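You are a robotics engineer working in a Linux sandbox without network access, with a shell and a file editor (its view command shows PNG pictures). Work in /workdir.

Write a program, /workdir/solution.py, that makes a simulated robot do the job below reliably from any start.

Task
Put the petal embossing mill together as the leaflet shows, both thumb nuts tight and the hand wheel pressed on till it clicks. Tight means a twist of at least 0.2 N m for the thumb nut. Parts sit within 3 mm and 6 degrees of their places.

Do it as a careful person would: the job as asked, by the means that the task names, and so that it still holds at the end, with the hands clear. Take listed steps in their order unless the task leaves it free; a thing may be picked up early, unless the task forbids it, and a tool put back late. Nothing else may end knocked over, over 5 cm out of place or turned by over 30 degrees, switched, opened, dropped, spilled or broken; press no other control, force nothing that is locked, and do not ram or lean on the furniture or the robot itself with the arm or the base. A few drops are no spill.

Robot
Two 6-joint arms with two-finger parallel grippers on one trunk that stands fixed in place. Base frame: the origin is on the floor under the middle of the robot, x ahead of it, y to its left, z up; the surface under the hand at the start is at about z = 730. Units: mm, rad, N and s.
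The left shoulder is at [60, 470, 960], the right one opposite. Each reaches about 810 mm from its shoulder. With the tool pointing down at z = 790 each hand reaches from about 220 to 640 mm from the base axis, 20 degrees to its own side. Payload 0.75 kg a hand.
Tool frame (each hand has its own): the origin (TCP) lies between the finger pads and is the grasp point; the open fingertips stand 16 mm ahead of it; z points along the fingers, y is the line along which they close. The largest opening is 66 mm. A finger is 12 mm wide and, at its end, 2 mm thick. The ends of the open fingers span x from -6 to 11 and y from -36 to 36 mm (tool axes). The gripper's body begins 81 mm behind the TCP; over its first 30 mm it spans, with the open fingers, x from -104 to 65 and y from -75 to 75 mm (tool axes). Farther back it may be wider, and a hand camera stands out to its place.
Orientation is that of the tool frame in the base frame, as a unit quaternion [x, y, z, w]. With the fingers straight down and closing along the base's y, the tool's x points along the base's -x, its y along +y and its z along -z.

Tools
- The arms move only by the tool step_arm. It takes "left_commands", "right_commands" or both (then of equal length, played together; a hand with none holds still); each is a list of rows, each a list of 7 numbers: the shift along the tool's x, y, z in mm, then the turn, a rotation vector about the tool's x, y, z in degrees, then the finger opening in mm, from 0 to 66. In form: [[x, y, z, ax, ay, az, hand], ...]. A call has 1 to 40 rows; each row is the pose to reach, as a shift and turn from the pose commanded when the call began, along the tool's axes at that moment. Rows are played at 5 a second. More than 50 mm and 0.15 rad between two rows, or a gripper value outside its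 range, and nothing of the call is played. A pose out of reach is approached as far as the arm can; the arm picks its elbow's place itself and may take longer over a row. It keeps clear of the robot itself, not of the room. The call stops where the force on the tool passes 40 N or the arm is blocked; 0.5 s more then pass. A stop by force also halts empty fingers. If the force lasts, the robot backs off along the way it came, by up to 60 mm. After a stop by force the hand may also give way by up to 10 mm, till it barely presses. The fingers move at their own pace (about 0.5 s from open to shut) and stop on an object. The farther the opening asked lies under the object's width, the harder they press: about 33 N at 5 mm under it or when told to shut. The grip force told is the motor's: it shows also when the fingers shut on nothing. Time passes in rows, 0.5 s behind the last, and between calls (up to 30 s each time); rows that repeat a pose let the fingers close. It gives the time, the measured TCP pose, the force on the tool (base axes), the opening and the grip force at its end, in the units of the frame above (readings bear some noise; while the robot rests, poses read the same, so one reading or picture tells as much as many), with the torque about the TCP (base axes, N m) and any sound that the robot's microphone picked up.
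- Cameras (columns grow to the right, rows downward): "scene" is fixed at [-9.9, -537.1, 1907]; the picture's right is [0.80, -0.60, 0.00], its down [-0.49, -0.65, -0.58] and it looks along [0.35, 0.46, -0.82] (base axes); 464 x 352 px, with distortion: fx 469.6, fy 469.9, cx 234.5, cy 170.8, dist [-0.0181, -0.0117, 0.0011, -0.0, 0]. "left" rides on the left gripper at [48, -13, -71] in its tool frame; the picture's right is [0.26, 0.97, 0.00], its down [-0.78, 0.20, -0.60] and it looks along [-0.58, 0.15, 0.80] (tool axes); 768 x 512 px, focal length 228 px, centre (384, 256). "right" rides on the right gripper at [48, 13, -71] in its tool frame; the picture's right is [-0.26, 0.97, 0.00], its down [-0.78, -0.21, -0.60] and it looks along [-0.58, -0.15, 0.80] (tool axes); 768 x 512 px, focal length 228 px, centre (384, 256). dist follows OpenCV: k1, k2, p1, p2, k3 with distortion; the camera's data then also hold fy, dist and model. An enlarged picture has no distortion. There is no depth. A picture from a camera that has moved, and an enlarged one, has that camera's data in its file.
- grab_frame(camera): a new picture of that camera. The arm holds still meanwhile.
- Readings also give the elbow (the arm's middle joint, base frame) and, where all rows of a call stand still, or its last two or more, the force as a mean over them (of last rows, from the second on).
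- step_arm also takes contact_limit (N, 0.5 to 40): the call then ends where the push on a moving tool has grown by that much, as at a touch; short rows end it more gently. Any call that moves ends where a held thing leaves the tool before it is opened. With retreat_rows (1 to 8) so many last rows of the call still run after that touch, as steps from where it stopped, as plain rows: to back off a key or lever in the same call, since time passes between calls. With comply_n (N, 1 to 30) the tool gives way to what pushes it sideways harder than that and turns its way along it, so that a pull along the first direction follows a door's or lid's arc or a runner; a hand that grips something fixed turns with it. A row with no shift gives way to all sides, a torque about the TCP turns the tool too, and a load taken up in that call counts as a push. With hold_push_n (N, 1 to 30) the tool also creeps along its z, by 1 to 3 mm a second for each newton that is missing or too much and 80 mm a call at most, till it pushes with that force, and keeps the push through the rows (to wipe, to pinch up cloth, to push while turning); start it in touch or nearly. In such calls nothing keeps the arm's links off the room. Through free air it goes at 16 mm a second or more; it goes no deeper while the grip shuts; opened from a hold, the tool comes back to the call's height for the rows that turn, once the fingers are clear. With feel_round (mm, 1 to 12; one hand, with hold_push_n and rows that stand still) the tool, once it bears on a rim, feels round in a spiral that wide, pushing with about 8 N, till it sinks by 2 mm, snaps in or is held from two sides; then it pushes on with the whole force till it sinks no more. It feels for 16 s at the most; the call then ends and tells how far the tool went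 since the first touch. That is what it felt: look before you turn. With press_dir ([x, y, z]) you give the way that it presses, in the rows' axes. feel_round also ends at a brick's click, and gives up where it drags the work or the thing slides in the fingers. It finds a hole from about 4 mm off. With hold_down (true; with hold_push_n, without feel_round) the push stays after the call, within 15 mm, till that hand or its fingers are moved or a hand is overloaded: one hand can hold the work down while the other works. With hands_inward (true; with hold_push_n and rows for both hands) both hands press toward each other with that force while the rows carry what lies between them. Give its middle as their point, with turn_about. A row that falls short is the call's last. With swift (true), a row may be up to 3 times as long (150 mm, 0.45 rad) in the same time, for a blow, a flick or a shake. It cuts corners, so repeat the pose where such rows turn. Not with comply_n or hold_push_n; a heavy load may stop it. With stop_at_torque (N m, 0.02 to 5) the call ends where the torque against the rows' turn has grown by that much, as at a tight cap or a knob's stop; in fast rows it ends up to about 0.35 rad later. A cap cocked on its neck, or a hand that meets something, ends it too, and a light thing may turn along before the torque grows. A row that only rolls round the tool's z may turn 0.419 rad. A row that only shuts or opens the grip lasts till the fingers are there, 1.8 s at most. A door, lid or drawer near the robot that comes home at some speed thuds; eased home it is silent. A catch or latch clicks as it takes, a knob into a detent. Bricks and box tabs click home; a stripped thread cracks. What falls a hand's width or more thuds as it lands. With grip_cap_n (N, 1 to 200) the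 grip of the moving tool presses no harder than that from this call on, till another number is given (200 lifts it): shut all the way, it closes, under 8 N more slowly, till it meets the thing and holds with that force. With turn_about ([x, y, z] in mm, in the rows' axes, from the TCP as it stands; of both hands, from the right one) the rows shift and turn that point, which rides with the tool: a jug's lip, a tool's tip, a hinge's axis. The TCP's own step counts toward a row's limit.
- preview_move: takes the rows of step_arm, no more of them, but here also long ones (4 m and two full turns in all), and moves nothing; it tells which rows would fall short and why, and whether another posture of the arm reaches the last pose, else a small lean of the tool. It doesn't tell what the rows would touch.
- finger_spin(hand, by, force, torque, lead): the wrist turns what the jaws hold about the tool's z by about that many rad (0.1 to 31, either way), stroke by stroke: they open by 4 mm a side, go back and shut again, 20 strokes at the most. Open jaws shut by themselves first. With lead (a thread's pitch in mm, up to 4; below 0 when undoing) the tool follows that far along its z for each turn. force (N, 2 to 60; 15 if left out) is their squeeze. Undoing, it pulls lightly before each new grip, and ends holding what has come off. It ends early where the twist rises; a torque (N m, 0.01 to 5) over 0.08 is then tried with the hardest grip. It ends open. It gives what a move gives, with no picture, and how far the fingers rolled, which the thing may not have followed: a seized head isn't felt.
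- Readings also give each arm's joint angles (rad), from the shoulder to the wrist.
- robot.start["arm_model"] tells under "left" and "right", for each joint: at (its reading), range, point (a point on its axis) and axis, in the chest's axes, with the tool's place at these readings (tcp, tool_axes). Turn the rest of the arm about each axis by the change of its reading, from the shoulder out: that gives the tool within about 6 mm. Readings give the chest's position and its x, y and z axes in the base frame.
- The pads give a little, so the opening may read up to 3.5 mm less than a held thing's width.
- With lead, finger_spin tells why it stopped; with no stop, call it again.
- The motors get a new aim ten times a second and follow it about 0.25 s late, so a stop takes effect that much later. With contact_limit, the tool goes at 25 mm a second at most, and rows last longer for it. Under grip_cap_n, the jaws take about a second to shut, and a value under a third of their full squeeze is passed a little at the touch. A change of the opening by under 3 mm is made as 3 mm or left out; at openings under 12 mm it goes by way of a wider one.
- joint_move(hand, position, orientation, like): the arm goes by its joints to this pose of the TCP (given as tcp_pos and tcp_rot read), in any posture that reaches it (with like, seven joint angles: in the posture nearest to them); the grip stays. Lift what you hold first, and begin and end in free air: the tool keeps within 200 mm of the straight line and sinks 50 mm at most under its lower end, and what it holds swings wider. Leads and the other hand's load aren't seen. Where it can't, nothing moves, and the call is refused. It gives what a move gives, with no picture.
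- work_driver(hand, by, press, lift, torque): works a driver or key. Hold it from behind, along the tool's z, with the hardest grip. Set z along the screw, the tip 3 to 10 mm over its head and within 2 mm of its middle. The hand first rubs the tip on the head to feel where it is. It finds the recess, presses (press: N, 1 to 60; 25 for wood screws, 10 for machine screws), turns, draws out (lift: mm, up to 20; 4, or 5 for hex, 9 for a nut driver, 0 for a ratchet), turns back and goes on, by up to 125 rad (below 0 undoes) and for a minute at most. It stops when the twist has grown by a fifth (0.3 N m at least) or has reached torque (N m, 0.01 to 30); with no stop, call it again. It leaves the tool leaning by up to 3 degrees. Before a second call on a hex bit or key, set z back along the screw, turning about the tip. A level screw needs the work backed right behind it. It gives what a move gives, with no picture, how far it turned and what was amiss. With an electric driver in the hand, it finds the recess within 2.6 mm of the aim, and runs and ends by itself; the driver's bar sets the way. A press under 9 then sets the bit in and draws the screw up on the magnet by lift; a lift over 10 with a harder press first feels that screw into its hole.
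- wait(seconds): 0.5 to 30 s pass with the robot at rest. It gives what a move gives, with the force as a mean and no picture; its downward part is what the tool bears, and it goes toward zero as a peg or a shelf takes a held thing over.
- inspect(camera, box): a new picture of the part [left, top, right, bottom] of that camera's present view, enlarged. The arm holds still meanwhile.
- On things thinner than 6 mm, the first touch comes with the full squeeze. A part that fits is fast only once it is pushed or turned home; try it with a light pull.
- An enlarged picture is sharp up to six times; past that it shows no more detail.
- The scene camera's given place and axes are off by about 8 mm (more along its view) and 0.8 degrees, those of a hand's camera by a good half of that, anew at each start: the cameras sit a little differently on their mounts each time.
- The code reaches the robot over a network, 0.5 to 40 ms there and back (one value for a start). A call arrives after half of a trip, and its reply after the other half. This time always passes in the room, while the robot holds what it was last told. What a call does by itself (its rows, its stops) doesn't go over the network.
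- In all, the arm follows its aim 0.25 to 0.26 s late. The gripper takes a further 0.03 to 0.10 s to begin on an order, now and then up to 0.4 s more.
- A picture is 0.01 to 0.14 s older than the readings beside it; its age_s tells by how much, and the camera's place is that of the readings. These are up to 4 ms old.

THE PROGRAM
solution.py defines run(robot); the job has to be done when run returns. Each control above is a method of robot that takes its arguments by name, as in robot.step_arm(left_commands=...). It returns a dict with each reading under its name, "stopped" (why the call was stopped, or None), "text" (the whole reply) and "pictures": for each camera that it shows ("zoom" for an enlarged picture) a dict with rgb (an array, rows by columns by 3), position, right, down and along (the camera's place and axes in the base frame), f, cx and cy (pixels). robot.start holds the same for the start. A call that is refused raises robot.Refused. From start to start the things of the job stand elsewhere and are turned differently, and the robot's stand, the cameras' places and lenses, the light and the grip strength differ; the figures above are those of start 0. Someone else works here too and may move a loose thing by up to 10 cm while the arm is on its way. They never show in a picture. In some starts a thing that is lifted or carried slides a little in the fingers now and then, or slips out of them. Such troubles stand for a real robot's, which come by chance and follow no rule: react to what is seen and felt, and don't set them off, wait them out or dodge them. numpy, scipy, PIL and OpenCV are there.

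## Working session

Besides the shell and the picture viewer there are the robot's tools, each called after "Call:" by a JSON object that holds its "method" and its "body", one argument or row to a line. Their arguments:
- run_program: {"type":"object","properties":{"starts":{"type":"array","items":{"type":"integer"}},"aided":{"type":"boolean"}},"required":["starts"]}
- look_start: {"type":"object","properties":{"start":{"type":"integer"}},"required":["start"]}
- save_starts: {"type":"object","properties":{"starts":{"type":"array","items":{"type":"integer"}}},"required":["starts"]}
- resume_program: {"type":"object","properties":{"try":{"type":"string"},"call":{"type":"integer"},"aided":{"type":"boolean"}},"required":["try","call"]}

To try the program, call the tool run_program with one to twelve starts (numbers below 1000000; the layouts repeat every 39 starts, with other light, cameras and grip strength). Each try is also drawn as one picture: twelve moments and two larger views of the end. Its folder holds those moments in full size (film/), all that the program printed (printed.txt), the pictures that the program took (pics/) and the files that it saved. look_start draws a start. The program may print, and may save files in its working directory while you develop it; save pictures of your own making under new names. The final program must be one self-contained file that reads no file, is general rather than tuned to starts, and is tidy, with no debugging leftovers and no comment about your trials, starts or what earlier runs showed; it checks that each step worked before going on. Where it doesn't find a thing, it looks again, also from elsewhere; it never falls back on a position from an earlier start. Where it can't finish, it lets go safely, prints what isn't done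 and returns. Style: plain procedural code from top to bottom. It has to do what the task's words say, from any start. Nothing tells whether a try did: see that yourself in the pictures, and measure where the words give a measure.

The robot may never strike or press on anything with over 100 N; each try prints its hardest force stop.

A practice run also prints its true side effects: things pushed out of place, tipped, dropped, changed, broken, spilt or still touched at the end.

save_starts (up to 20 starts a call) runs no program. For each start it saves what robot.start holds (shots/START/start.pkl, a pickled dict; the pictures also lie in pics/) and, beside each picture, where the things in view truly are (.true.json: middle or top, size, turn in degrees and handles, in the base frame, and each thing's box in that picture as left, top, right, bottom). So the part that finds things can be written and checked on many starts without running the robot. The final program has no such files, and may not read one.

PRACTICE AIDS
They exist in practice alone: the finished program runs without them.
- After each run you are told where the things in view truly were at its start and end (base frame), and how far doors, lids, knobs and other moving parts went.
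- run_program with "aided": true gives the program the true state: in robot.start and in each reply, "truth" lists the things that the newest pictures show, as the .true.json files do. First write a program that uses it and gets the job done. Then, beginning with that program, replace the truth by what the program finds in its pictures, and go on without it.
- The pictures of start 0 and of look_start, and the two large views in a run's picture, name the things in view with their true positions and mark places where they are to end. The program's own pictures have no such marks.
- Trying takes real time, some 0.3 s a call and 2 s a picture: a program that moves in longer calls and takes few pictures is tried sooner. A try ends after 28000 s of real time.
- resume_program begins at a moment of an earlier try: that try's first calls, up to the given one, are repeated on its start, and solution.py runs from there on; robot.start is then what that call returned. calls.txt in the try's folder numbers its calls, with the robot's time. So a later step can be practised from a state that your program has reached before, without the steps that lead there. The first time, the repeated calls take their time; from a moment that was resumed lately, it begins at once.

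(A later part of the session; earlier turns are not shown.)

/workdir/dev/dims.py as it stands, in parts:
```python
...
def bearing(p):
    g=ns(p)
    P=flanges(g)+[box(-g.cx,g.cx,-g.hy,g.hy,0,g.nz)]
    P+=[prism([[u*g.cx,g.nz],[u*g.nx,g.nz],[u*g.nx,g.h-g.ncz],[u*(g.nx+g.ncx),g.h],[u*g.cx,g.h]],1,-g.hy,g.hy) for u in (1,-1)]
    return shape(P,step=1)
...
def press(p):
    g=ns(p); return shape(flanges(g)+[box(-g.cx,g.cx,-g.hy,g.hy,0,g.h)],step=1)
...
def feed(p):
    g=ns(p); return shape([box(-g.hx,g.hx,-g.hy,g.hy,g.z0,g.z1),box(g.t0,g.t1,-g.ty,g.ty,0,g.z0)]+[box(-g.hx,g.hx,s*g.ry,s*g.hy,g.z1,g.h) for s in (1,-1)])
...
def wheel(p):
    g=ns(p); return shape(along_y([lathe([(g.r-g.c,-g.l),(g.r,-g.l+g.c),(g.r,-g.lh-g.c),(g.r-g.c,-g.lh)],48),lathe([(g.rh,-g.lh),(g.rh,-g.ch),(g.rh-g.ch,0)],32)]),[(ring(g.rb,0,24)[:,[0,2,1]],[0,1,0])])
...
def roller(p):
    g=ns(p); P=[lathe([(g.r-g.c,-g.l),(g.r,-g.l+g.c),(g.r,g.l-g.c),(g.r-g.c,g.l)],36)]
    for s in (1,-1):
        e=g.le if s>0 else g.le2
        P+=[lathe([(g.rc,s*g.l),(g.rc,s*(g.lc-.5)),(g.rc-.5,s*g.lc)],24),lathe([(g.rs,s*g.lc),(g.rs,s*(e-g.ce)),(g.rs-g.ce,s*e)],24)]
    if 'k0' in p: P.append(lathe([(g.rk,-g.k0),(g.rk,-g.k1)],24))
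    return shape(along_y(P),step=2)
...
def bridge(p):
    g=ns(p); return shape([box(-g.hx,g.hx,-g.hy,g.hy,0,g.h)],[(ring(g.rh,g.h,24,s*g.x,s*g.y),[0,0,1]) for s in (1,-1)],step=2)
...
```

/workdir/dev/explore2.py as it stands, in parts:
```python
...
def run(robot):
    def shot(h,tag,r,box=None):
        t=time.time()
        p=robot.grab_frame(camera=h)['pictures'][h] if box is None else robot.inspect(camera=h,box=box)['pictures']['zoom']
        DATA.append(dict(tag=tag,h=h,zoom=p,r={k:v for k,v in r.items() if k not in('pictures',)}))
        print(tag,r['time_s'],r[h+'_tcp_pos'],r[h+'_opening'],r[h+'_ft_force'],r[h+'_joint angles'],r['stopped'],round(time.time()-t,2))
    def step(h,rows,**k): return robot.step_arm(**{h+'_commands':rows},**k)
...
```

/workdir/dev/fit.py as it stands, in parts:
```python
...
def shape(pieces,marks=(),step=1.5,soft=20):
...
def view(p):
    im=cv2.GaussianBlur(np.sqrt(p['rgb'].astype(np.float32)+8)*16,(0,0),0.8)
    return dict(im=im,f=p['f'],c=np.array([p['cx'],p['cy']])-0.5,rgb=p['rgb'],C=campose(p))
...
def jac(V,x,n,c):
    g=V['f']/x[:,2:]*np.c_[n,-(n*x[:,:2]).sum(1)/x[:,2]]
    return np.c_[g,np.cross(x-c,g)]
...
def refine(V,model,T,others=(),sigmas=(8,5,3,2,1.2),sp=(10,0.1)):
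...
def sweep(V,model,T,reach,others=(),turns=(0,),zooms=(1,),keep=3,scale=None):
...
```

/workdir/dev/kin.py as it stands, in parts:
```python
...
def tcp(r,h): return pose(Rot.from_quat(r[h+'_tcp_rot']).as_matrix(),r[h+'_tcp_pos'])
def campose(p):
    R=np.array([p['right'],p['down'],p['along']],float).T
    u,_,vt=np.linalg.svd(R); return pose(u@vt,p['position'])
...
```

View /tmp/m.png

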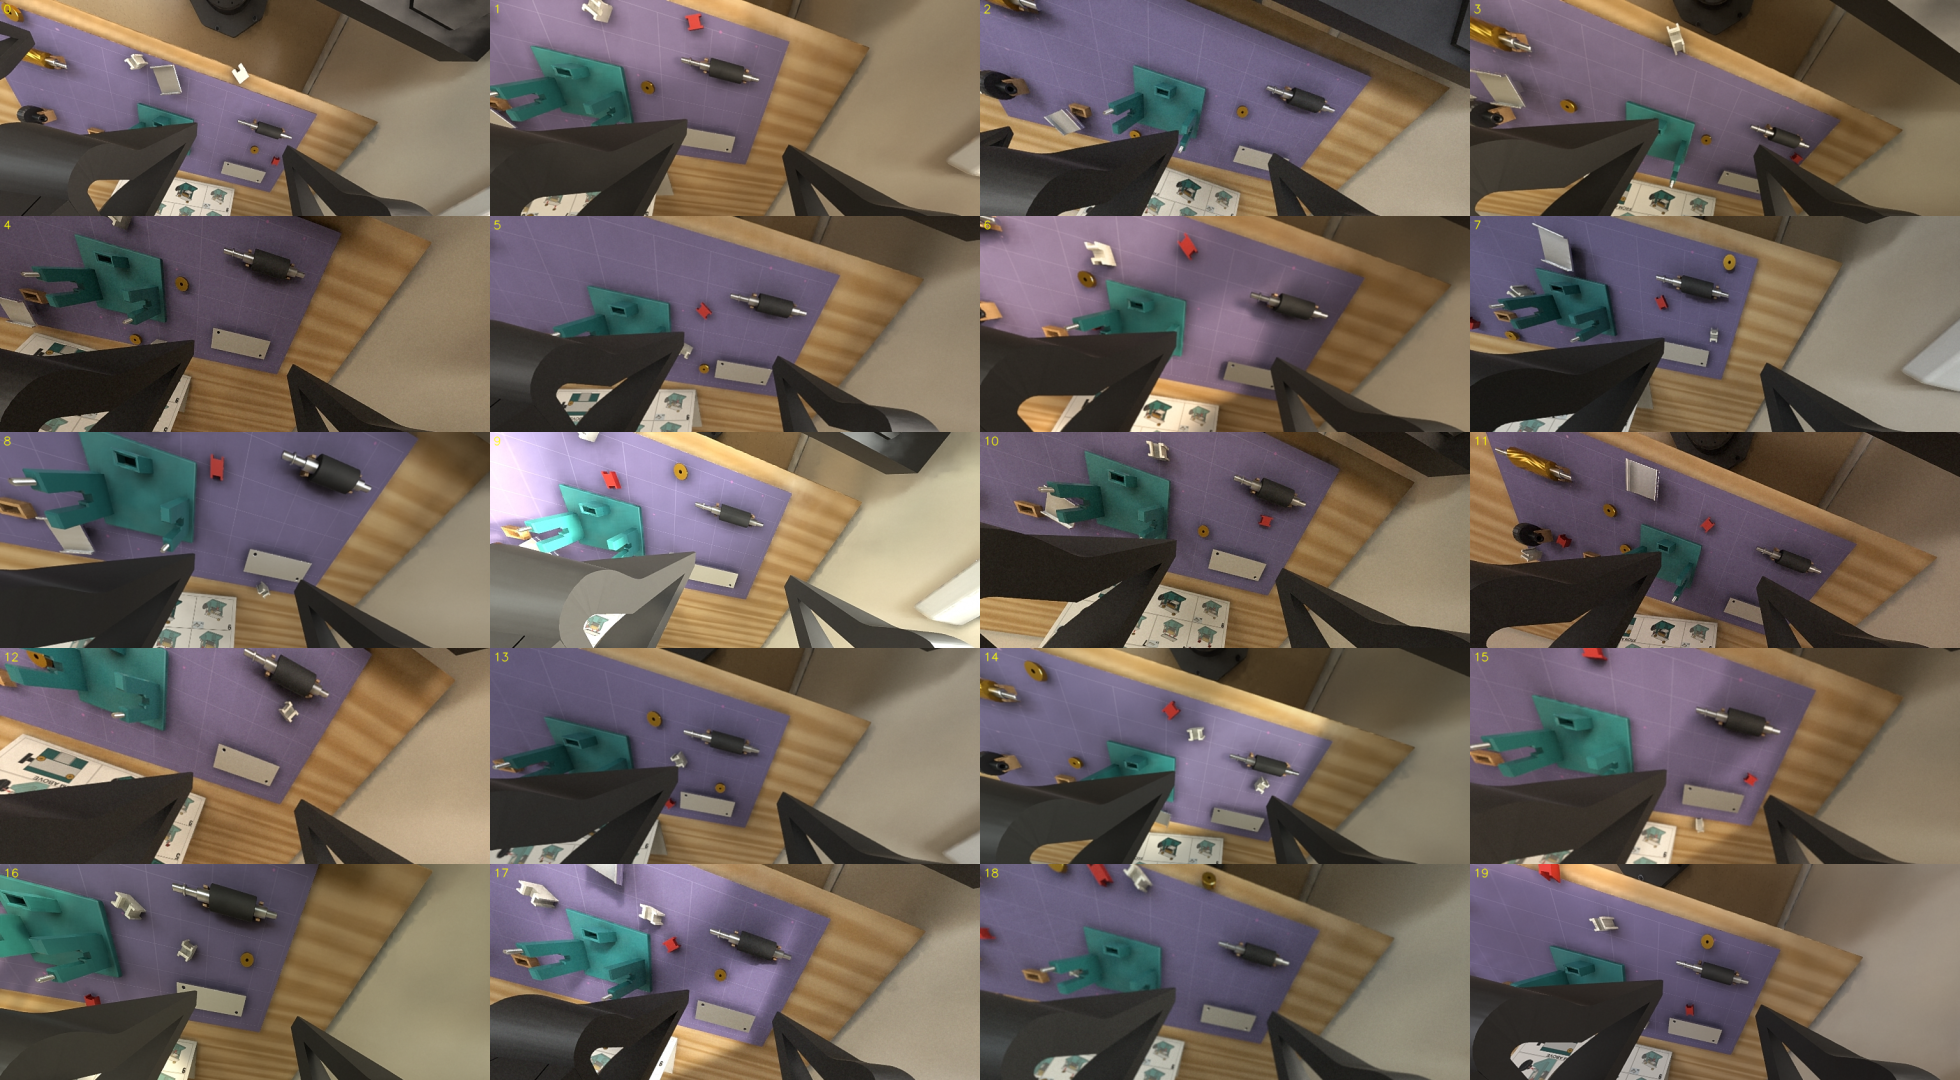

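```bash
mkdir -p /workdir/src; cd /workdir; cat > src/a_geom.py <<'E'
"""Assembles the petal embossing mill with two arms, guided by the hand cameras.

Every part has an edge model that is fitted to the pictures. The frame serves as the
calibration target for the arms, a grasp search finds a way from where a part lies to
its seat, and the last millimetres are steered by seeing part and frame in one picture.
Mill coordinates: origin on the board under the rollers, x away from the feed socket,
y along the rollers away from the hand wheel. Units: mm, rad, N.
"""
from types import SimpleNamespace as Record

import cv2
import numpy as np
from scipy.spatial import ConvexHull
from scipy.spatial.transform import Rotation

DEG = np.pi / 180
X, Y, Z = np.eye(3)


class Trouble(Exception):
    """A step did not go as planned."""


# ---------------------------------------------------------------- poses

def unit(v):
    return np.asarray(v, float) / np.linalg.norm(v, axis=-1, keepdims=True)


def turn(v):
    """Rotation matrices from rotation vectors."""
    v = np.asarray(v, float)
    return Rotation.from_rotvec(v.reshape(-1, 3)).as_matrix().reshape(v.shape + (3,))


def rotvec(R):
    return Rotation.from_matrix(R[..., :3, :3].reshape(-1, 3, 3)).as_rotvec().reshape(R.shape[:-2] + (3,))


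def pose(R=np.eye(3), p=np.zeros(3)):
    T = np.zeros(np.broadcast_shapes(np.shape(R)[:-2], np.shape(p)[:-1]) + (4, 4))
    T[..., :3, :3], T[..., :3, 3], T[..., 3, 3] = R, p, 1
    return T


def shift(p):
    return pose(p=p)


def spin(v):
    return pose(turn(v))


def inv(T):
    R = T[..., :3, :3].swapaxes(-1, -2)
    return pose(R, -(R @ T[..., :3, 3:])[..., 0])


def carry(T, points):
    return np.asarray(points, float) @ T[..., :3, :3].swapaxes(-1, -2) + T[..., None, :3, 3]


def nudge(T, d, centre):
    """T turned by d[3:] about a centre and shifted by d[:3]."""
    R = turn(d[3:])
    return pose(R, centre - R @ centre + d[:3]) @ T


def gap(A, B):
    """The shift and turn that lead from pose A to pose B, in the axes they are given in."""
    return np.r_[B[:3, 3] - A[:3, 3], rotvec(B[:3, :3] @ A[:3, :3].T)]


def between(A, B, s):
    d, s = gap(A, B), np.asarray(s, float)[..., None]
    return pose(turn(s * d[3:]) @ A[:3, :3], A[:3, 3] + s * d[:3])


def align(a, b):
    """The shortest turn from direction a to direction b."""
    c = np.cross(a, b)
    return turn(c / (np.linalg.norm(c) + 1e-12) * np.arctan2(np.linalg.norm(c), a @ b))


def pointing(yaw, tilt=0.0, roll=0.0):
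    """Tool axes with the fingers down, leaning by tilt toward the compass direction yaw."""
    return turn(np.multiply.outer(yaw, Z)) @ turn(np.multiply.outer(np.pi - tilt, Y)) @ turn(np.multiply.outer(roll, Z))


# ---------------------------------------------------------------- arm kinematics

SIDE = {'left': 1, 'right': -1}
UPPER, FORE, HAND, KINK = 305.9, 300.0, 199.7, 0.1974
JOINT_LOW = np.array([-2.9, -1.7, 0.56, -2.9, 0.2, -2.92])
JOINT_HIGH = np.array([2.9, 1.13, 2.9, 2.9, 2.08, 2.92])
CAMERA_MOUNT = {'left': pose(turn(np.array([-31.1, -23.93, 72.47]) * DEG), [48, -12.7, -70.8]),
                'right': pose(turn(np.array([-25.68, -33.43, 100.8]) * DEG), [48, 12.9, -70.6])}


def shoulder(h):
    return np.array([60.0, 470.0 * SIDE[h], 960.0])


def links(h, q):
    """Joint axes, elbow, wrist and tool pose for joint angles q."""
    s, q = SIDE[h], np.moveaxis(np.asarray(q, float), -1, 0)[..., None]
    waist = turn(-s * q[0] * Z)
    upper = waist @ turn((q[1] + KINK) * Y)
    fore = upper @ turn((q[2] - KINK) * Y) @ turn(-s * q[3] * Z)
    tool = fore @ turn(q[4] * Y) @ turn(-s * q[5] * Z)
    elbow = shoulder(h) + UPPER * upper[..., 2]
    wrist = elbow + FORE * fore[..., 2]
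    axes = np.stack([-s * waist[..., 2], waist[..., 1], waist[..., 1], -s * fore[..., 2], fore[..., 1], -s * tool[..., 2]], -2)
    return axes, elbow, wrist, pose(tool, wrist + HAND * tool[..., 2])


def forward(h, q):
    return links(h, q)[3]


def backward(h, T):
    """Joint angles for tool poses; out of reach, the elbow comes out straight."""
    s = SIDE[h]
    w = T[..., :3, 3] - HAND * T[..., :3, 2] - shoulder(h)
    bend = np.arccos(np.clip(((w * w).sum(-1) - UPPER ** 2 - FORE ** 2) / (2 * UPPER * FORE), -1, 1))
    azimuth = np.arctan2(w[..., 1], w[..., 0])
    lean = np.arctan2(np.hypot(w[..., 0], w[..., 1]), w[..., 2]) - np.arctan2(FORE * np.sin(bend), UPPER + FORE * np.cos(bend))
    M = turn(np.multiply.outer(-lean - bend, Y)) @ turn(np.multiply.outer(-azimuth, Z)) @ T[..., :3, :3]
    return np.stack([-s * azimuth, lean - KINK, bend + KINK, -s * np.arctan2(M[..., 1, 2], M[..., 0, 2]),
                     np.arccos(np.clip(M[..., 2, 2], -1, 1)), -s * np.arctan2(M[..., 2, 1], -M[..., 2, 0])], -1)


def weight_torques(h, q, load=0.0):
    """Torques (N m) that the arm's weight and a load (kg) put on the joints."""
    axes, elbow, wrist, T = links(h, q)
    base = shoulder(h) + 0 * elbow
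    pivots = np.stack([base, base, elbow, elbow, wrist, wrist], -2)
    masses = [(0.8, (base + elbow) / 2, 2), (0.9, (elbow + wrist) / 2, 3), (1.0, wrist + 80 * T[..., :3, 2], 6), (load, T[..., :3, 3], 6)]
    return sum(-0.00981 * m * np.cross(axes, at[..., None, :] - pivots)[..., 2] * (np.arange(6) < n) for m, at, n in masses)
E
cat > /tmp/cal.py <<'E'
import sys,pickle,json; sys.path.insert(0,'dev'); sys.path.insert(0,'src')
import fit,dims,kin
from a_geom import *
from scipy.optimize import least_squares
np.set_printoptions(precision=2,suppress=True,linewidth=160)
D=pickle.load(open('runs/003_start8/data.pkl','rb'))
p,Ts=pickle.load(open('/tmp/T2.pkl','rb'))
fp,TC=pickle.load(open('/tmp/fing2.pkl','rb'))
MT=dict(left=inv(TC[0]),right=inv(TC[1]))
for h in SIDE: print(h,gap(CAMERA_MOUNT[h],MT[h])*[1,1,1,57.3,57.3,57.3])
obs=[]
for d,T in zip([d for d in D if d['tag'].startswith('frame')],Ts):
    q=backward(d['h'],kin.campose(d['zoom'])@inv(CAMERA_MOUNT[d['h']])); obs.append((d['h'],q,T,np.array([410,30,739.]),0,np.array([0,0,80.]),d['tag']))
def cam(x,h,q):
    i=0 if h=='left' else 6
    return forward(h,q+x[i:i+6]*DEG+x[12:18]*DEG*weight_torques(h,q))@MT[h]@pose(turn(x[18+i+3:18+i+6]*DEG),x[18+i:18+i+3])
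def res(x,show=False):
    r=[]
    for k,(h,q,T,c,yaw,mid,tag) in enumerate(obs):
        W=cam(x,h,q)@T@shift(mid); 
        e=gap(pose(turn(Z*(yaw+(x[30] if 'frame' in tag else 0))*DEG),c+(x[31:34] if 'frame' in tag else 0))@shift(mid),W); e[3:]/=DEG
        if 'frame' in tag: w=[.5,.5,.5,.15,.15,.15]
        else: w=[1,1,1,1.5,1.5,1.5]
        if 'nut' in tag: e[5]=0
        if 'brass' in tag or 'rubber' in tag or 'wheel' in tag: e[4]=0
        if show: print(tag,e)
        r+=list(e/w)
    return np.r_[r,x[:12]/2.5,x[12:18]/.5,x[18:30]/np.tile([.5,.5,.5,.3,.3,.3],2),x[30:34]/[.3,.3,.3,.3]]
s=least_squares(res,np.zeros(34)); res(s.x,1); print(s.x[:6],s.x[6:12],s.x[12:18],s.x[18:30],s.x[30:],sep='\n')
B=dict(dims.PB,hx=14.1,hy=9.55,nz=22.4,nx=5.38,ncx=1.55)
models=dict(bearing=(dims.bearing(B),[541,289,739],149+90,[0,0,16]),press=(dims.press(dims.PP),[330,137,739],-84+90,[0,0,8]),bridge=(dims.bridge(dict(dims.PG,rh=4)),[470,300,749],0,[0,0,8]),
 rubber=(dims.roller(dims.PR),[290,320.5,763],0,[0,0,0]),brass=(dims.roller(dims.PS),[290,-260,763],0,[0,0,0]),nut=(dims.nut(dims.PN),[296,44,739],0,[0,0,10]),feed=(dims.feed(dict(dims.PE,hx=25.3,z0=29.3,z1=33.9,h=42.4,ry=27.6)),[487,-94,739],-171+90,[0,0,34]))
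for d in D:
    k=d['tag'].split('_')[0]
    if k in models:
        M,c,yaw,mid=models[k]; h=d['h']; V=fit.view(d['zoom']); q=backward(h,V['C']@inv(CAMERA_MOUNT[h]))
        T=inv(cam(s.x,h,q))@pose(turn(Z*yaw*DEG),c); T=fit.sweep(V,M,T,8)[0][1]; T,sc=fit.refine(V,M,T,sp=(3,0.03))
        if sc>0.4: obs.append((h,q,T,np.array(c,float),yaw,np.array(mid,float),d['tag']+' %.2f'%sc))
res(s.x,1)
s=least_squares(res,s.x,loss='soft_l1'); print(); res(s.x,1); print(s.x[:6],s.x[6:12],s.x[12:18],s.x[18:30],s.x[30:],sep='\n')
print(np.sqrt(np.diag(np.linalg.inv(s.jac.T@s.jac)))[:18])
E
python /tmp/cal.py
```

```text
left [-2.44 -0.92  5.06 -0.16  0.24  0.18]
right [ 0.56  1.02 -1.19 -0.13 -0.   -0.27]
frame_left_180_45 [-0.7   0.1  -0.36  0.07 -0.31 -0.14]
frame_left_135_40 [ 0.26  0.21  0.49  0.08  0.03 -0.04]
frame_left_90_35 [ 0.54  0.6   0.62 -0.02  0.29  0.05]
frame_left_150_85 [-0.05 -0.28 -0.02  0.   -0.15  0.02]
frame_left_100_65 [-0.25 -0.15 -0.34  0.23 -0.12  0.  ]
frame_right_-135_40 [-0.03 -0.04 -0.03 -0.09  0.05  0.13]
frame_right_-90_35 [ 0.14 -0.18 -0.33  0.    0.06  0.  ]
frame_right_-100_65 [ 0.    0.39  0.01 -0.07  0.05 -0.01]
frame_right_-45_55 [ 0.41  0.26  0.64 -0.13  0.17  0.03]
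[ 1.72  1.11 -0.88 -4.38  1.27  2.92]
[ 1.17  0.53  0.37 -2.71 -0.68  3.41]
[-0.   -0.02 -0.09 -0.02 -0.06  0.  ]
[-0.21 -0.02  1.13  0.03  0.07  0.08  0.75 -0.26  0.37 -0.28 -0.   -0.24]
[0.15 0.11 0.33 0.25]
frame_left_180_45 [-0.7   0.1  -0.36  0.07 -0.31 -0.14]
frame_left_135_40 [ 0.26  0.21  0.49  0.08  0.03 -0.04]
frame_left_90_35 [ 0.54  0.6   0.62 -0.02  0.29  0.05]
frame_left_150_85 [-0.05 -0.28 -0.02  0.   -0.15  0.02]
frame_left_100_65 [-0.25 -0.15 -0.34  0.23 -0.12  0.  ]
frame_right_-135_40 [-0.03 -0.04 -0.03 -0.09  0.05  0.13]
frame_right_-90_35 [ 0.14 -0.18 -0.33  0.    0.06  0.  ]
frame_right_-100_65 [ 0.    0.39  0.01 -0.07  0.05 -0.01]
frame_right_-45_55 [ 0.41  0.26  0.64 -0.13  0.17  0.03]
rubber_left_138_85 0.60 [ 0.32  0.9  -0.89  0.34  0.    0.31]
rubber_left_48_45 0.65 [ 1.49  1.62  0.82  0.69  0.   -0.32]
rubber_left_228_45 0.61 [-1.48 -0.4   1.43 -0.69  0.   -0.46]
rubber_left_138_40 0.61 [-1.24  2.29  2.03  0.39  0.    0.57]
bridge_left_180_85 0.83 [ 0.6   0.13 -0.7  -0.2  -0.02  0.23]
bridge_left_180_40 0.89 [-0.63  1.2  -1.08 -0.21 -0.23 -0.04]
bridge_left_90_40 0.94 [ 1.13  0.73  0.11 -0.46  0.21  0.24]
bearing_left_180_85 0.80 [ 0.34  0.73 -1.57 -0.24 -0.16 -0.37]
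bearing_left_149_40 0.82 [ 0.39  0.7  -0.8  -0.29  0.38 -0.27]
bearing_left_239_45 0.75 [ 0.81  1.11 -2.08 -0.06 -0.48 -0.46]
bearing_left_100_45 0.65 [ 0.87 -0.3  -0.8  -0.17  0.24 -0.39]
press_left_90_85 0.92 [ 0.22  1.7  -2.36  0.26 -0.15 -0.23]
press_left_96_40 0.94 [ 0.51  2.58 -1.64  0.22  0.21 -0.19]
press_left_186_45 0.82 [ 0.7   2.67 -2.99  0.59 -0.56 -0.36]
nut_right_-90_85 0.56 [ 0.04 -0.61 -0.39 -0.19  0.05  0.  ]
nut_right_-110_40 0.54 [-0.46 -0.29 -2.49  0.66 -0.26  0.  ]
feed_right_-90_85 0.73 [ 1.18  0.92 -4.27  0.48 -5.    0.19]
feed_right_-171_40 0.68 [ 0.97  0.98 -2.6  -0.21  0.29  0.27]
feed_right_-81_30 0.65 [ 0.12  1.2  -1.76 -0.66  0.23  0.28]
feed_right_-130_35 0.70 [ 0.47  1.95 -3.26  0.09  0.31  0.59]
brass_right_180_85 0.62 [ 0.3  -0.24 -0.87  0.08  0.    0.23]
brass_right_-90_45 0.60 [-0.61 -2.11  0.33 -0.56  0.    0.15]
brass_right_90_45 0.56 [1.21 1.96 1.   0.33 0.   0.32]

frame_left_180_45 [-0.56  0.2  -0.23 -0.04 -0.32 -0.11]
frame_left_135_40 [ 0.16 -0.06  0.53  0.    0.   -0.04]
frame_left_90_35 [-0.1   0.26  0.71  0.04  0.24  0.  ]
frame_left_150_85 [-0.17 -0.08 -0.13 -0.03 -0.18  0.03]
frame_left_100_65 [-0.64 -0.11 -0.27  0.22 -0.19  0.03]
frame_right_-135_40 [ 0.   -0.51 -0.1  -0.04  0.07  0.11]
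frame_right_-90_35 [ 0.07 -0.25 -0.06  0.02  0.02 -0.02]
frame_right_-100_65 [ 0.05  0.46  0.38 -0.03  0.06  0.  ]
frame_right_-45_55 [ 0.28  0.38  1.09 -0.07  0.14  0.02]
rubber_left_138_85 0.60 [ 0.3   0.49 -0.49  0.34  0.    0.32]
rubber_left_48_45 0.65 [ 1.2   1.26  1.5   0.76  0.   -0.35]
rubber_left_228_45 0.61 [-1.06 -0.94  1.99 -0.84  0.   -0.43]
rubber_left_138_40 0.61 [-1.09  1.56  2.11  0.32  0.    0.59]
bridge_left_180_85 0.83 [ 0.4  -0.34  0.15 -0.16 -0.1   0.24]
bridge_left_180_40 0.89 [-0.07  0.27 -0.08 -0.35 -0.36 -0.01]
bridge_left_90_40 0.94 [ 0.75 -0.03  1.04 -0.36  0.13  0.21]
bearing_left_180_85 0.80 [ 0.21  0.09 -0.54 -0.18 -0.23 -0.35]
bearing_left_149_40 0.82 [ 0.78 -0.37  0.44 -0.34  0.24 -0.26]
bearing_left_239_45 0.75 [ 1.03  0.78 -0.95 -0.15 -0.58 -0.43]
bearing_left_100_45 0.65 [ 0.51 -1.17  0.24 -0.09  0.18 -0.41]
press_left_90_85 0.92 [-0.09  1.21 -1.48  0.26 -0.25 -0.23]
press_left_96_40 0.94 [ 0.35  1.53 -0.55  0.2   0.09 -0.23]
press_left_186_45 0.82 [ 0.83  1.87 -2.02  0.42 -0.62 -0.32]
nut_right_-90_85 0.56 [ 0.01 -0.94  0.81 -0.13  0.07  0.  ]
nut_right_-110_40 0.54 [-0.47 -0.4  -1.12  0.77 -0.28  0.  ]
feed_right_-90_85 0.73 [ 0.86  0.53 -3.18  0.55 -5.01  0.17]
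feed_right_-171_40 0.68 [ 0.76  0.55 -1.56 -0.14  0.33  0.23]
feed_right_-81_30 0.65 [-0.05  1.27 -0.32 -0.64  0.16  0.26]
feed_right_-130_35 0.70 [ 0.45  1.8  -1.82  0.17  0.22  0.54]
brass_right_180_85 0.62 [-0.08 -0.46 -0.21  0.16  0.    0.21]
brass_right_-90_45 0.60 [-0.52 -1.88  1.12 -0.54  0.    0.14]
brass_right_90_45 0.56 [0.79 1.46 1.93 0.45 0.   0.28]
[ 1.8   0.89 -1.11 -4.41  1.29  3.08]
[ 1.15  0.27  0.27 -2.65 -0.72  3.33]
[ 0.   -0.02 -0.01  0.05 -0.15  0.  ]
[-0.45 -0.09  1.73  0.07  0.04  0.13  0.82 -0.12  0.64 -0.25 -0.05 -0.21]
[ 0.15 -0.24  0.09  0.98]
[0.05 0.22 0.27 0.06 0.12 0.36 0.05 0.24 0.29 0.08 0.14 0.39 0.5  0.02 0.08 0.18 0.21 0.5 ]
```

```bash
cd /workdir; cat > /tmp/db.py <<'E'
import sys,pickle; sys.path.insert(0,'dev'); sys.path.insert(0,'src')
import kin
from a_geom import *
np.set_printoptions(precision=2,suppress=True,linewidth=200)
for run in ('005_start8','005_start5'):
    D=pickle.load(open(f'runs/{run}/data.pkl','rb'))
    for h in SIDE:
        for d in D:
            if d['tag'] in ('go',-2.1,0.4,'wait') or (run=='005_start8' and h=='left' and D.index(d)>25 and D.index(d)<51):
                q=backward(h,kin.tcp(d['r'],h)); u=backward(h,d['cmd'][h])
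                print(run[-1],h[0],d['tag'],(u-q)/DEG,q/DEG,weight_torques(h,q) if d['tag']=='go' else np.array(d['r'][h+'_ft_force']))
E
python /tmp/db.py
```

```text
8 l go [-0.05 -1.66 -0.07 -0.07  0.14 -0.12] [ 32.24   4.83 122.94   0.07  53.83  32.32] [ 0.    5.27  3.35 -0.   -0.02 -0.  ]
8 l -2.1 [-0.07 -1.81  0.34 -0.27 -0.42 -0.16] [ 30.17   2.87 124.63  -1.83  52.28  30.25] [11.7 -8.5 -2.6]Traceback (most recent call last):
  File "/tmp/db.py", line 9, in <module>
    if d['tag'] in ('go',-2.1,0.4,'wait') or (run=='005_start8' and h=='left' and D.index(d)>25 and D.index(d)<51):
                                                                                  ~~~~~~~^^^
ValueError: The truth value of an array with more than one element is ambiguous. Use a.any() or a.all()
```

```bash
cd /workdir; sed -i 's/for d in D:/for n,d in enumerate(D):/; s/D.index(d)>25 and D.index(d)<51/25<n<50/' /tmp/db.py; python /tmp/db.py
```

```text
8 l go [-0.05 -1.66 -0.07 -0.07  0.14 -0.12] [ 32.24   4.83 122.94   0.07  53.83  32.32] [ 0.    5.27  3.35 -0.   -0.02 -0.  ]
8 l -2.1 [-0.07 -1.81  0.34 -0.27 -0.42 -0.16] [ 30.17   2.87 124.63  -1.83  52.28  30.25] [11.7 -8.5 -2.6]
8 l 0.4 [ 0.1  -0.08 -0.72  0.39  0.12 -0.01] [ 32.49   3.65 123.19   0.01  54.24  32.6 ] [-9.3  7.4 -0.6]
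8 l wait [ 0.08 -0.17 -0.53  0.39  0.02  0.09] [ 32.51   3.74 123.     0.01  54.34  32.51] [-8.2  6.8  0.5]
8 l go [ 0.19 -0.48 -0.5  -0.04 -0.07  0.08] [42.45 35.09 64.16  0.04 81.81 42.56] [ 0.    9.2   4.2  -0.   -0.01 -0.  ]
8 l -2 [-0.15 -2.47 -0.01 -0.28 -0.37 -0.11] [40.8  35.07 65.67 -1.72 80.11 40.76] [ 16.4 -14.8   1.2]
8 l 0.0 [ 0.01 -0.47 -1.27  0.3   0.37  0.08] [42.63 35.07 64.93 -0.3  81.37 42.57] [-12.7  12.5  -4.3]
8 l -0.15 [-0.14 -0.62 -0.98  0.15  0.08 -0.07] [42.63 35.08 64.78 -0.3  81.51 42.57] [-13.   12.4  -4.3]
8 l -0.3 [-0.15 -0.79 -0.74 -0.07 -0.22 -0.08] [42.5  35.09 64.7  -0.23 81.66 42.42] [-13.4  11.7  -4.7]
8 l -0.45 [-0.22 -0.84 -0.73 -0.08  0.17 -0.17] [42.42 35.   64.84 -0.37 81.12 42.37] [ 4.8 -4.7  2.4]
8 l -0.6 [-0.24 -1.06 -0.49 -0.22 -0.01 -0.19] [42.29 35.06 64.74 -0.38 81.15 42.23] [-1.   0.1  0.3]
8 l -0.8 [-0.16 -1.25 -0.29 -0.42 -0.21 -0.11] [42.01 35.06 64.75 -0.38 81.15 41.95] [-0.9 -0.7 -0.3]
8 l -1 [-0.29 -1.41 -0.23 -0.06 -0.04 -0.34] [41.94 35.01 64.89 -0.94 80.78 41.98] [ 10.8 -10.1   4. ]
8 l -1.2 [-0.21 -1.62 -0.38 -0.09  0.13 -0.29] [41.66 35.03 65.24 -1.11 80.4  41.73] [ 12.4 -12.    3. ]
8 l -1.5 [-0.12 -1.86 -0.19 -0.39 -0.11 -0.2 ] [41.27 34.96 65.35 -1.11 80.35 41.35] [ 4.2 -5.  -1.3]
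8 l -1.8 [-0.24 -2.29  0.21 -0.1  -0.43 -0.42] [41.09 35.09 65.24 -1.7  80.36 41.27] [ 14.  -13.2   1.2]
8 l -2.1 [-0.21 -2.52  0.47 -0.23 -0.72 -0.08] [40.76 35.03 65.29 -1.87 80.36 40.62] [ 12.6 -11.6   0.8]
8 l -1.95 [-0.03 -2.33  0.01 -0.08 -0.31  0.1 ] [40.73 34.98 65.59 -1.87 80.09 40.6 ] [ 17.2 -14.4   1.4]
8 l -1.8 [ 0.03 -2.22 -0.1   0.07 -0.15  0.27] [40.81 35.03 65.56 -1.87 80.09 40.57] [11.5 -8.6  0.2]
8 l -1.6 [ 0.23 -1.94 -0.42  0.04 -0.18  0.06] [40.82 34.95 65.68 -1.64 80.32 40.99] [-7.5  7.3 -6. ]
8 l -1.4 [ 0.13 -1.8  -0.4   0.23 -0.15 -0.04] [41.12 35.01 65.46 -1.63 80.49 41.29] [-4.5  5.2 -4.5]
8 l -1.2 [ 0.19 -1.59 -0.51  0.18  0.02 -0.05] [41.26 35.   65.37 -1.38 80.52 41.5 ] [ 0.5 -0.5 -2.2]
8 l -1 [ 0.07 -1.31 -0.8   0.45  0.3  -0.06] [41.57 34.91 65.46 -1.45 80.44 41.71] [-8.1  8.3 -4.3]
8 l -0.7 [ 0.11 -1.04 -0.82  0.34  0.25  0.05] [41.84 34.95 65.18 -1.04 80.79 41.9 ] [-10.8  10.   -4.8]
8 l -0.4 [ 0.09 -0.8  -0.92  0.39  0.31  0.18] [42.16 35.01 64.98 -0.79 81.03 42.06] [-8.9  8.3 -2.9]
8 l 0 [ 0.11 -0.32 -1.08  0.29  0.51  0.41] [42.54 34.92 64.73 -0.29 81.22 42.24] [-14.8  15.3  -3.8]
8 l 0.4 [ 0.21 -0.15 -1.06  0.12  0.3   0.02] [42.84 35.16 64.31  0.28 81.84 43.02] [-16.1  15.5  -2.8]
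8 l wait [ 0.2  -0.16 -1.    0.03  0.33  0.03] [42.85 35.16 64.26  0.37 81.81 43.02] [-12.9  13.2  -3.5]
8 l sync [ 0.18 -0.21 -0.87  0.03  0.25  0.01] [42.86 35.22 64.12  0.37 81.89 43.04] [-13.9  12.7  -3.1]
8 l go [-0.01 -2.79  0.38 -0.35 -0.7   0.44] [ 42.94  35.36  73.9  -30.19  50.96  57.53] [ 0.    9.34  4.32  0.29  0.2  -0.  ]
8 l -2.1 [-0.19 -2.63  0.09 -0.17 -0.27 -0.22] [ 41.02  33.1   76.28 -32.47  48.43  56.09] [ 13.9 -13.3  -0.9]
8 l 0.4 [ 0.24 -0.39 -0.9   0.04  0.41  0.39] [ 43.09  33.36  74.78 -30.17  50.25  57.98] [-12.8  13.9  -1.2]
8 l wait [ 0.14 -0.46 -0.85  0.27  0.43  0.04] [ 43.19  33.43  74.72 -30.4   50.24  58.33] [-11.3  11.   -0.4]
8 r go [-0.31 -1.98  0.43 -0.06 -0.45 -0.15] [ 32.5    5.15 122.44   0.06  54.42  32.35] [ 0.    5.31  3.35 -0.   -0.03  0.  ]
8 r -2.1 [ 0.01 -2.03  0.51 -0.09 -0.58 -0.18] [ 30.08   3.1  124.46  -2.01  52.44  30.28] [12.1  7.8 -2.6]
8 r 0.4 [ 0.05  0.23 -0.91  0.3   0.32 -0.01] [ 32.55   3.34 123.38   0.1   54.04  32.6 ] [-10.3  -7.3   0.1]
8 r wait [ 0.    0.14 -0.73  0.3   0.22 -0.05] [ 32.59   3.42 123.2    0.1   54.14  32.65] [-7.4 -5.3  0. ]
8 r go [ 0.12 -0.38 -0.62 -0.2  -0.06  0.38] [42.52 34.99 64.28  0.2  81.8  42.27] [ 0.    9.19  4.2  -0.   -0.01  0.  ]
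8 r -2.1 [-0.1  -2.6   0.32 -0.26 -0.17  0.02] [40.65 35.11 65.44 -1.84 79.8  40.52] [16.2 14.4  2. ]
8 r 0.4 [ 0.25 -0.06 -1.14  0.03  0.53  0.53] [42.8  35.06 64.4   0.37 81.61 42.51] [-14.7 -14.   -2.9]
8 r wait [ 0.14 -0.32 -0.82  0.12  0.23  0.3 ] [42.91 35.33 64.07  0.28 81.91 42.75] [-13.7 -13.1  -3.1]
8 r go [ 0.   -2.88  0.27 -0.65 -0.68  0.68] [ 42.93  35.45  74.   -29.88  50.94  57.29] [0.   9.34 4.31 0.29 0.2  0.  ]
8 r -2.1 [-0.15 -2.75  0.14 -0.2  -0.13  0.02] [ 40.98  33.22  76.23 -32.44  48.29  55.85] [15.4 14.3 -0.6]
8 r 0.4 [ 0.05 -0.17 -1.19  0.25  0.44 -0.29] [ 43.28  33.14  75.06 -30.38  50.22  58.66] [-13.7 -14.4  -2.4]
8 r wait [ 0.03 -0.27 -0.92  0.09  0.21 -0.26] [ 43.31  33.24  74.8  -30.23  50.46  58.63] [-14.  -14.9  -2. ]
5 l go [ 0.01 -1.76 -0.08 -0.05 -0.16  0.04] [ 32.19   4.93 122.95   0.05  54.12  32.15] [ 0.    5.27  3.34 -0.   -0.03 -0.  ]
5 l -2.1 [-0.04 -1.92  0.38 -0.36 -0.69  0.05] [ 30.13   2.99 124.59  -1.74  52.55  30.04] [ 9.4 -6.9 -3.2]
5 l 0.4 [-0.06  0.26 -0.89  0.37  0.36 -0.39] [ 32.65   3.3  123.36   0.03  54.01  32.98] [-7.4  5.2  0.8]
5 l wait [-0.07  0.09 -0.73 -0.09  0.21 -0.12] [ 32.66   3.48 123.2    0.49  54.16  32.71] [-8.4  5.   0. ]
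5 l go [ 0.07 -0.43 -0.58 -0.04  0.12  0.3 ] [42.58 35.04 64.24  0.04 81.62 42.34] [ 0.    9.19  4.2  -0.   -0.01 -0.  ]
5 l -2.1 [-0.14 -2.6   0.39 -0.16 -0.48 -0.26] [40.69 35.1  65.37 -1.94 80.12 40.8 ] [ 8.5 -8.4 -0.8]
5 l 0.4 [ 0.06 -0.15 -0.78  0.36  0.27  0.3 ] [42.98 35.16 64.04  0.04 81.86 42.75] [-11.9  11.4  -1.7]
5 l wait [ 0.03 -0.21 -0.67  0.36  0.23  0.27] [43.01 35.22 63.93  0.04 81.91 42.78] [-9.3 10.  -0.9]
5 l go [-0.04 -2.86  0.17 -0.62 -0.42  0.42] [ 42.97  35.42  74.1  -29.91  50.68  57.55] [ 0.    9.34  4.31  0.29  0.2  -0.  ]
5 l -2.1 [-0.09 -2.66 -0.27 -0.45 -0.05  0.  ] [ 40.92  33.13  76.64 -32.19  48.22  55.87] [ 13.7 -14.   -2.9]
5 l 0.4 [-0.02 -0.3  -0.93  0.19  0.41 -0.29] [ 43.35  33.27  74.8  -30.32  50.25  58.66] [-12.4  12.2  -0.4]
5 l wait [-0.03 -0.38 -0.78  0.16  0.34 -0.26] [ 43.37  33.35  74.65 -30.29  50.33  58.63] [-10.3  10.6   0.6]
5 r go [-0.17 -1.85  0.47  0.02 -0.53 -0.18] [ 32.37   5.02 122.4   -0.02  54.49  32.38] [ 0.    5.3   3.36  0.   -0.03 -0.  ]
5 r -2.1 [-0.09 -1.62  0.04 -0.19 -0.21 -0.22] [ 30.18   2.68 124.93  -1.91  52.07  30.32] [11.4  6.8 -1.3]
5 r 0.4 [ 0.   -0.05 -0.74  0.39  0.11 -0.1 ] [ 32.59   3.61 123.21   0.01  54.25  32.7 ] [-9.3 -6.5 -1.3]
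5 r wait [-0.01 -0.06 -0.66  0.27  0.1  -0.04] [ 32.6    3.62 123.13   0.13  54.27  32.64] [-7.3 -5.  -0.7]
5 r go [ 0.13 -0.26 -1.06 -0.04  0.42 -0.1 ] [42.52 34.87 64.71  0.04 81.31 42.74] [ 0.    9.18  4.2  -0.   -0.01 -0.  ]
5 r -2.1 [-0.33 -2.43  0.12 -0.01 -0.21 -0.47] [40.87 34.94 65.63 -2.09 79.85 41.02] [16.8 15.1  1. ]
5 r 0.4 [ 0.22 -0.14 -1.19  0.11  0.58  0.04] [42.82 35.15 64.44  0.29 81.56 43.01] [-16.1 -15.6  -3.3]
5 r wait [ 0.12 -0.54 -0.49  0.12 -0.04  0.04] [42.93 35.55 63.74  0.28 82.18 43.01] [-9.6 -9.7 -0.8]
5 r go [-0.05 -2.73  0.1  -0.52 -0.41  0.37] [ 42.98  35.29  74.17 -30.01  50.68  57.6 ] [0.   9.33 4.32 0.29 0.2  0.  ]
5 r -2.1 [-0.15 -2.68  0.25 -0.4  -0.55  0.05] [ 40.98  33.15  76.12 -32.24  48.71  55.82] [15.9 14.9 -0.6]
5 r 0.4 [ 0.25 -0.24 -0.9  -0.08  0.14  0.2 ] [ 43.08  33.21  74.77 -30.05  50.52  58.17] [-13.6 -13.1  -1.7]
5 r wait [ 0.21 -0.25 -0.77 -0.19  0.1   0.25] [ 43.13  33.21  74.64 -29.94  50.56  58.12] [-12.2 -12.    0. ]
```

```bash
cd /workdir; cat > /tmp/nz.py <<'E'
import sys,pickle; sys.path.insert(0,'dev'); sys.path.insert(0,'src')
import kin
from a_geom import *
np.set_printoptions(precision=2,suppress=True,linewidth=200)
six=lambda r,h:np.delete(r[h+'_joint angles'],2)
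E=[]
for run in ('005_start8','005_start5'):
    for d in pickle.load(open(f'runs/{run}/data.pkl','rb')):
        for h in SIDE: E.append(gap(forward(h,six(d['r'],h)),kin.tcp(d['r'],h))*[1,1,1,57.3,57.3,57.3])
print(np.mean(E,0),np.std(E,0))
D=pickle.load(open('runs/004_start8/data.pkl','rb'))
for d in D:
    if d['tag'].startswith(('step','s0','dith')):
        h=d['h']; C=kin.campose(d['zoom'])@inv(CAMERA_MOUNT[h])
        print(d['tag'],'cam-tcp',gap(kin.tcp(d['r'],h),C)*[1,1,1,57.3,57.3,57.3],'cam-fk',gap(forward(h,six(d['r'],h)),C)*[1,1,1,57.3,57.3,57.3],d['r']['right_tcp_pos'],d['r']['right_tcp_rot'],d['r']['right_joint angles'][:2])
E
python /tmp/nz.py
```

```text
[-0.21 -0.01  0.17  0.01 -0.05 -0.  ] [0.28 0.4  0.36 0.06 0.07 0.08]
s0 cam-tcp [ 0.48  0.14  0.2  -0.04 -0.04 -0.09] cam-fk [ 0.3   0.4   0.13 -0.02 -0.16 -0.03] [326.6, -231.7, 935.1] [-0.001, 1.0, -0.015, -0.017] [0.728, 0.105]
step_0_1 cam-tcp [ 0.57  0.21  0.2  -0.05 -0.05  0.  ] cam-fk [ 0.32  0.57 -0.05  0.02 -0.13 -0.06] [326.8, -231.6, 935.4] [-0.001, 1.0, -0.014, -0.017] [0.728, 0.105]
step_0_1 cam-tcp [ 0.65  0.11  0.21 -0.05 -0.05 -0.11] cam-fk [ 0.4   0.47 -0.15  0.02 -0.14  0.01] [326.9, -231.5, 935.6] [-0.001, 1.0, -0.014, -0.017] [0.728, 0.105]
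step_0_1 cam-tcp [ 0.64  0.2   0.22 -0.06 -0.07 -0.1 ] cam-fk [ 0.66  0.26 -0.05 -0.04 -0.19  0.02] [327.0, -231.6, 935.9] [-0.001, 1.0, -0.014, -0.016] [0.728, 0.103]
step_0_-1 cam-tcp [ 0.62  0.11  0.21 -0.04 -0.05 -0.1 ] cam-fk [ 0.35  0.5   0.74 -0.02 -0.17  0.01] [327.0, -231.5, 936.1] [-0.001, 1.0, -0.014, -0.016] [0.728, 0.103]
step_0_-1 cam-tcp [ 0.62  0.12  0.21 -0.03 -0.05 -0.1 ] cam-fk [ 0.34  0.51  0.64 -0.01 -0.17  0.01] [327.1, -231.5, 936.3] [-0.001, 1.0, -0.013, -0.016] [0.728, 0.103]
step_0_-1 cam-tcp [ 0.62  0.13  0.21 -0.03 -0.05 -0.1 ] cam-fk [ 0.34  0.52  0.64 -0.01 -0.17  0.01] [327.5, -231.4, 936.5] [-0.001, 1.0, -0.013, -0.016] [0.728, 0.103]
step_0_-1 cam-tcp [ 0.37  0.21 -0.06 -0.04 -0.09 -0.1 ] cam-fk [ 0.02  0.7  -0.05  0.06 -0.14  0.01] [327.6, -231.3, 936.6] [-0.001, 1.0, -0.013, -0.016] [0.728, 0.103]
step_1_1 cam-tcp [ 0.27  0.15  0.15 -0.05 -0.1  -0.05] cam-fk [-0.21  0.24  0.55  0.01 -0.19 -0.05] [327.6, -231.3, 936.8] [-0.001, 1.0, -0.013, -0.015] [0.728, 0.103]
step_1_1 cam-tcp [ 0.44  0.04 -0.07 -0.07 -0.08 -0.14] cam-fk [-0.14  0.35  0.04  0.04 -0.13 -0.09] [327.7, -231.3, 937.0] [-0.001, 1.0, -0.013, -0.015] [0.728, 0.101]
step_1_1 cam-tcp [ 0.43  0.05 -0.08 -0.07 -0.07 -0.13] cam-fk [ 0.24  0.67 -0.06  0.04 -0.12 -0.02] [327.4, -231.2, 937.1] [-0.001, 1.0, -0.013, -0.015] [0.728, 0.101]
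step_1_-1 cam-tcp [ 0.42  0.08 -0.08 -0.05 -0.07 -0.13] cam-fk [ 0.41  0.59  0.12  0.02 -0.15 -0.01] [327.5, -231.2, 937.3] [-0.001, 1.0, -0.012, -0.015] [0.728, 0.101]
step_1_-1 cam-tcp [ 0.51 -0.   -0.08 -0.04 -0.06 -0.12] cam-fk [ 0.5   0.61  0.02  0.03 -0.15 -0.01] [327.5, -231.2, 937.4] [-0.001, 1.0, -0.012, -0.015] [0.728, 0.101]
step_1_-1 cam-tcp [ 0.42  0.09 -0.08 -0.05 -0.07 -0.12] cam-fk [ 0.33  0.8  -0.16  0.06 -0.12 -0.01] [327.6, -231.2, 937.5] [-0.001, 1.0, -0.012, -0.014] [0.728, 0.101]
step_1_-1 cam-tcp [ 0.46  0.3   0.25 -0.05 -0.1  -0.11] cam-fk [ 0.75  0.75  0.3  -0.02 -0.22  0.  ] [327.7, -231.2, 937.9] [-0.001, 1.0, -0.012, -0.014] [0.728, 0.101]
step_2_1 cam-tcp [ 0.47  0.29  0.16 -0.05 -0.11 -0.11] cam-fk [ 0.51  1.04 -0.28  0.06 -0.16 -0.  ] [327.8, -231.2, 938.0] [-0.001, 1.0, -0.012, -0.014] [0.728, 0.099]
step_2_1 cam-tcp [ 0.44  0.23  0.14 -0.01 -0.08 -0.12] cam-fk [ 0.54  0.91  0.21  0.01 -0.21 -0.  ] [327.8, -231.1, 938.1] [-0.001, 1.0, -0.012, -0.014] [0.728, 0.099]
step_2_1 cam-tcp [ 0.83 -0.08  0.23  0.05 -0.24 -0.12] cam-fk [ 0.81  0.6   0.11  0.01 -0.21 -0.  ] [327.8, -231.1, 938.2] [-0.001, 1.0, -0.012, -0.014] [0.728, 0.099]
step_2_-1 cam-tcp [ 0.72 -0.07  0.23  0.05 -0.23 -0.12] cam-fk [ 0.57  0.76  0.01  0.06 -0.17 -0.01] [327.9, -231.1, 938.4] [-0.001, 1.0, -0.012, -0.014] [0.728, 0.099]
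step_2_-1 cam-tcp [ 0.73 -0.07  0.23  0.06 -0.23 -0.13] cam-fk [ 0.57  0.66 -0.09  0.07 -0.17 -0.02] [327.8, -231.0, 938.3] [-0.001, 1.0, -0.012, -0.013] [0.728, 0.099]
step_2_-1 cam-tcp [ 0.82 -0.07  0.23 -0.05 -0.23 -0.14] cam-fk [ 0.7   0.51 -0.09  0.03 -0.2  -0.02] [327.8, -231.0, 938.4] [-0.001, 1.0, -0.011, -0.013] [0.728, 0.099]
step_2_-1 cam-tcp [ 0.82  0.04  0.18  0.04 -0.15 -0.14] cam-fk [ 0.73  0.45  0.86 -0.05 -0.27 -0.03] [327.9, -231.0, 938.5] [-0.001, 1.0, -0.011, -0.013] [0.728, 0.099]
dither_0 cam-tcp [ 0.6   0.06  0.12 -0.06 -0.16 -0.07] cam-fk [ 0.67  0.71  1.02 -0.01 -0.24 -0.07] [327.9, -231.0, 938.7] [-0.001, 1.0, -0.011, -0.013] [0.728, 0.098]
dither_1 cam-tcp [ 0.59  0.08  0.12 -0.04 -0.15 -0.07] cam-fk [ 0.66  0.83  0.62  0.01 -0.23 -0.07] [328.2, -230.9, 938.7] [-0.001, 1.0, -0.011, -0.013] [0.728, 0.098]
```

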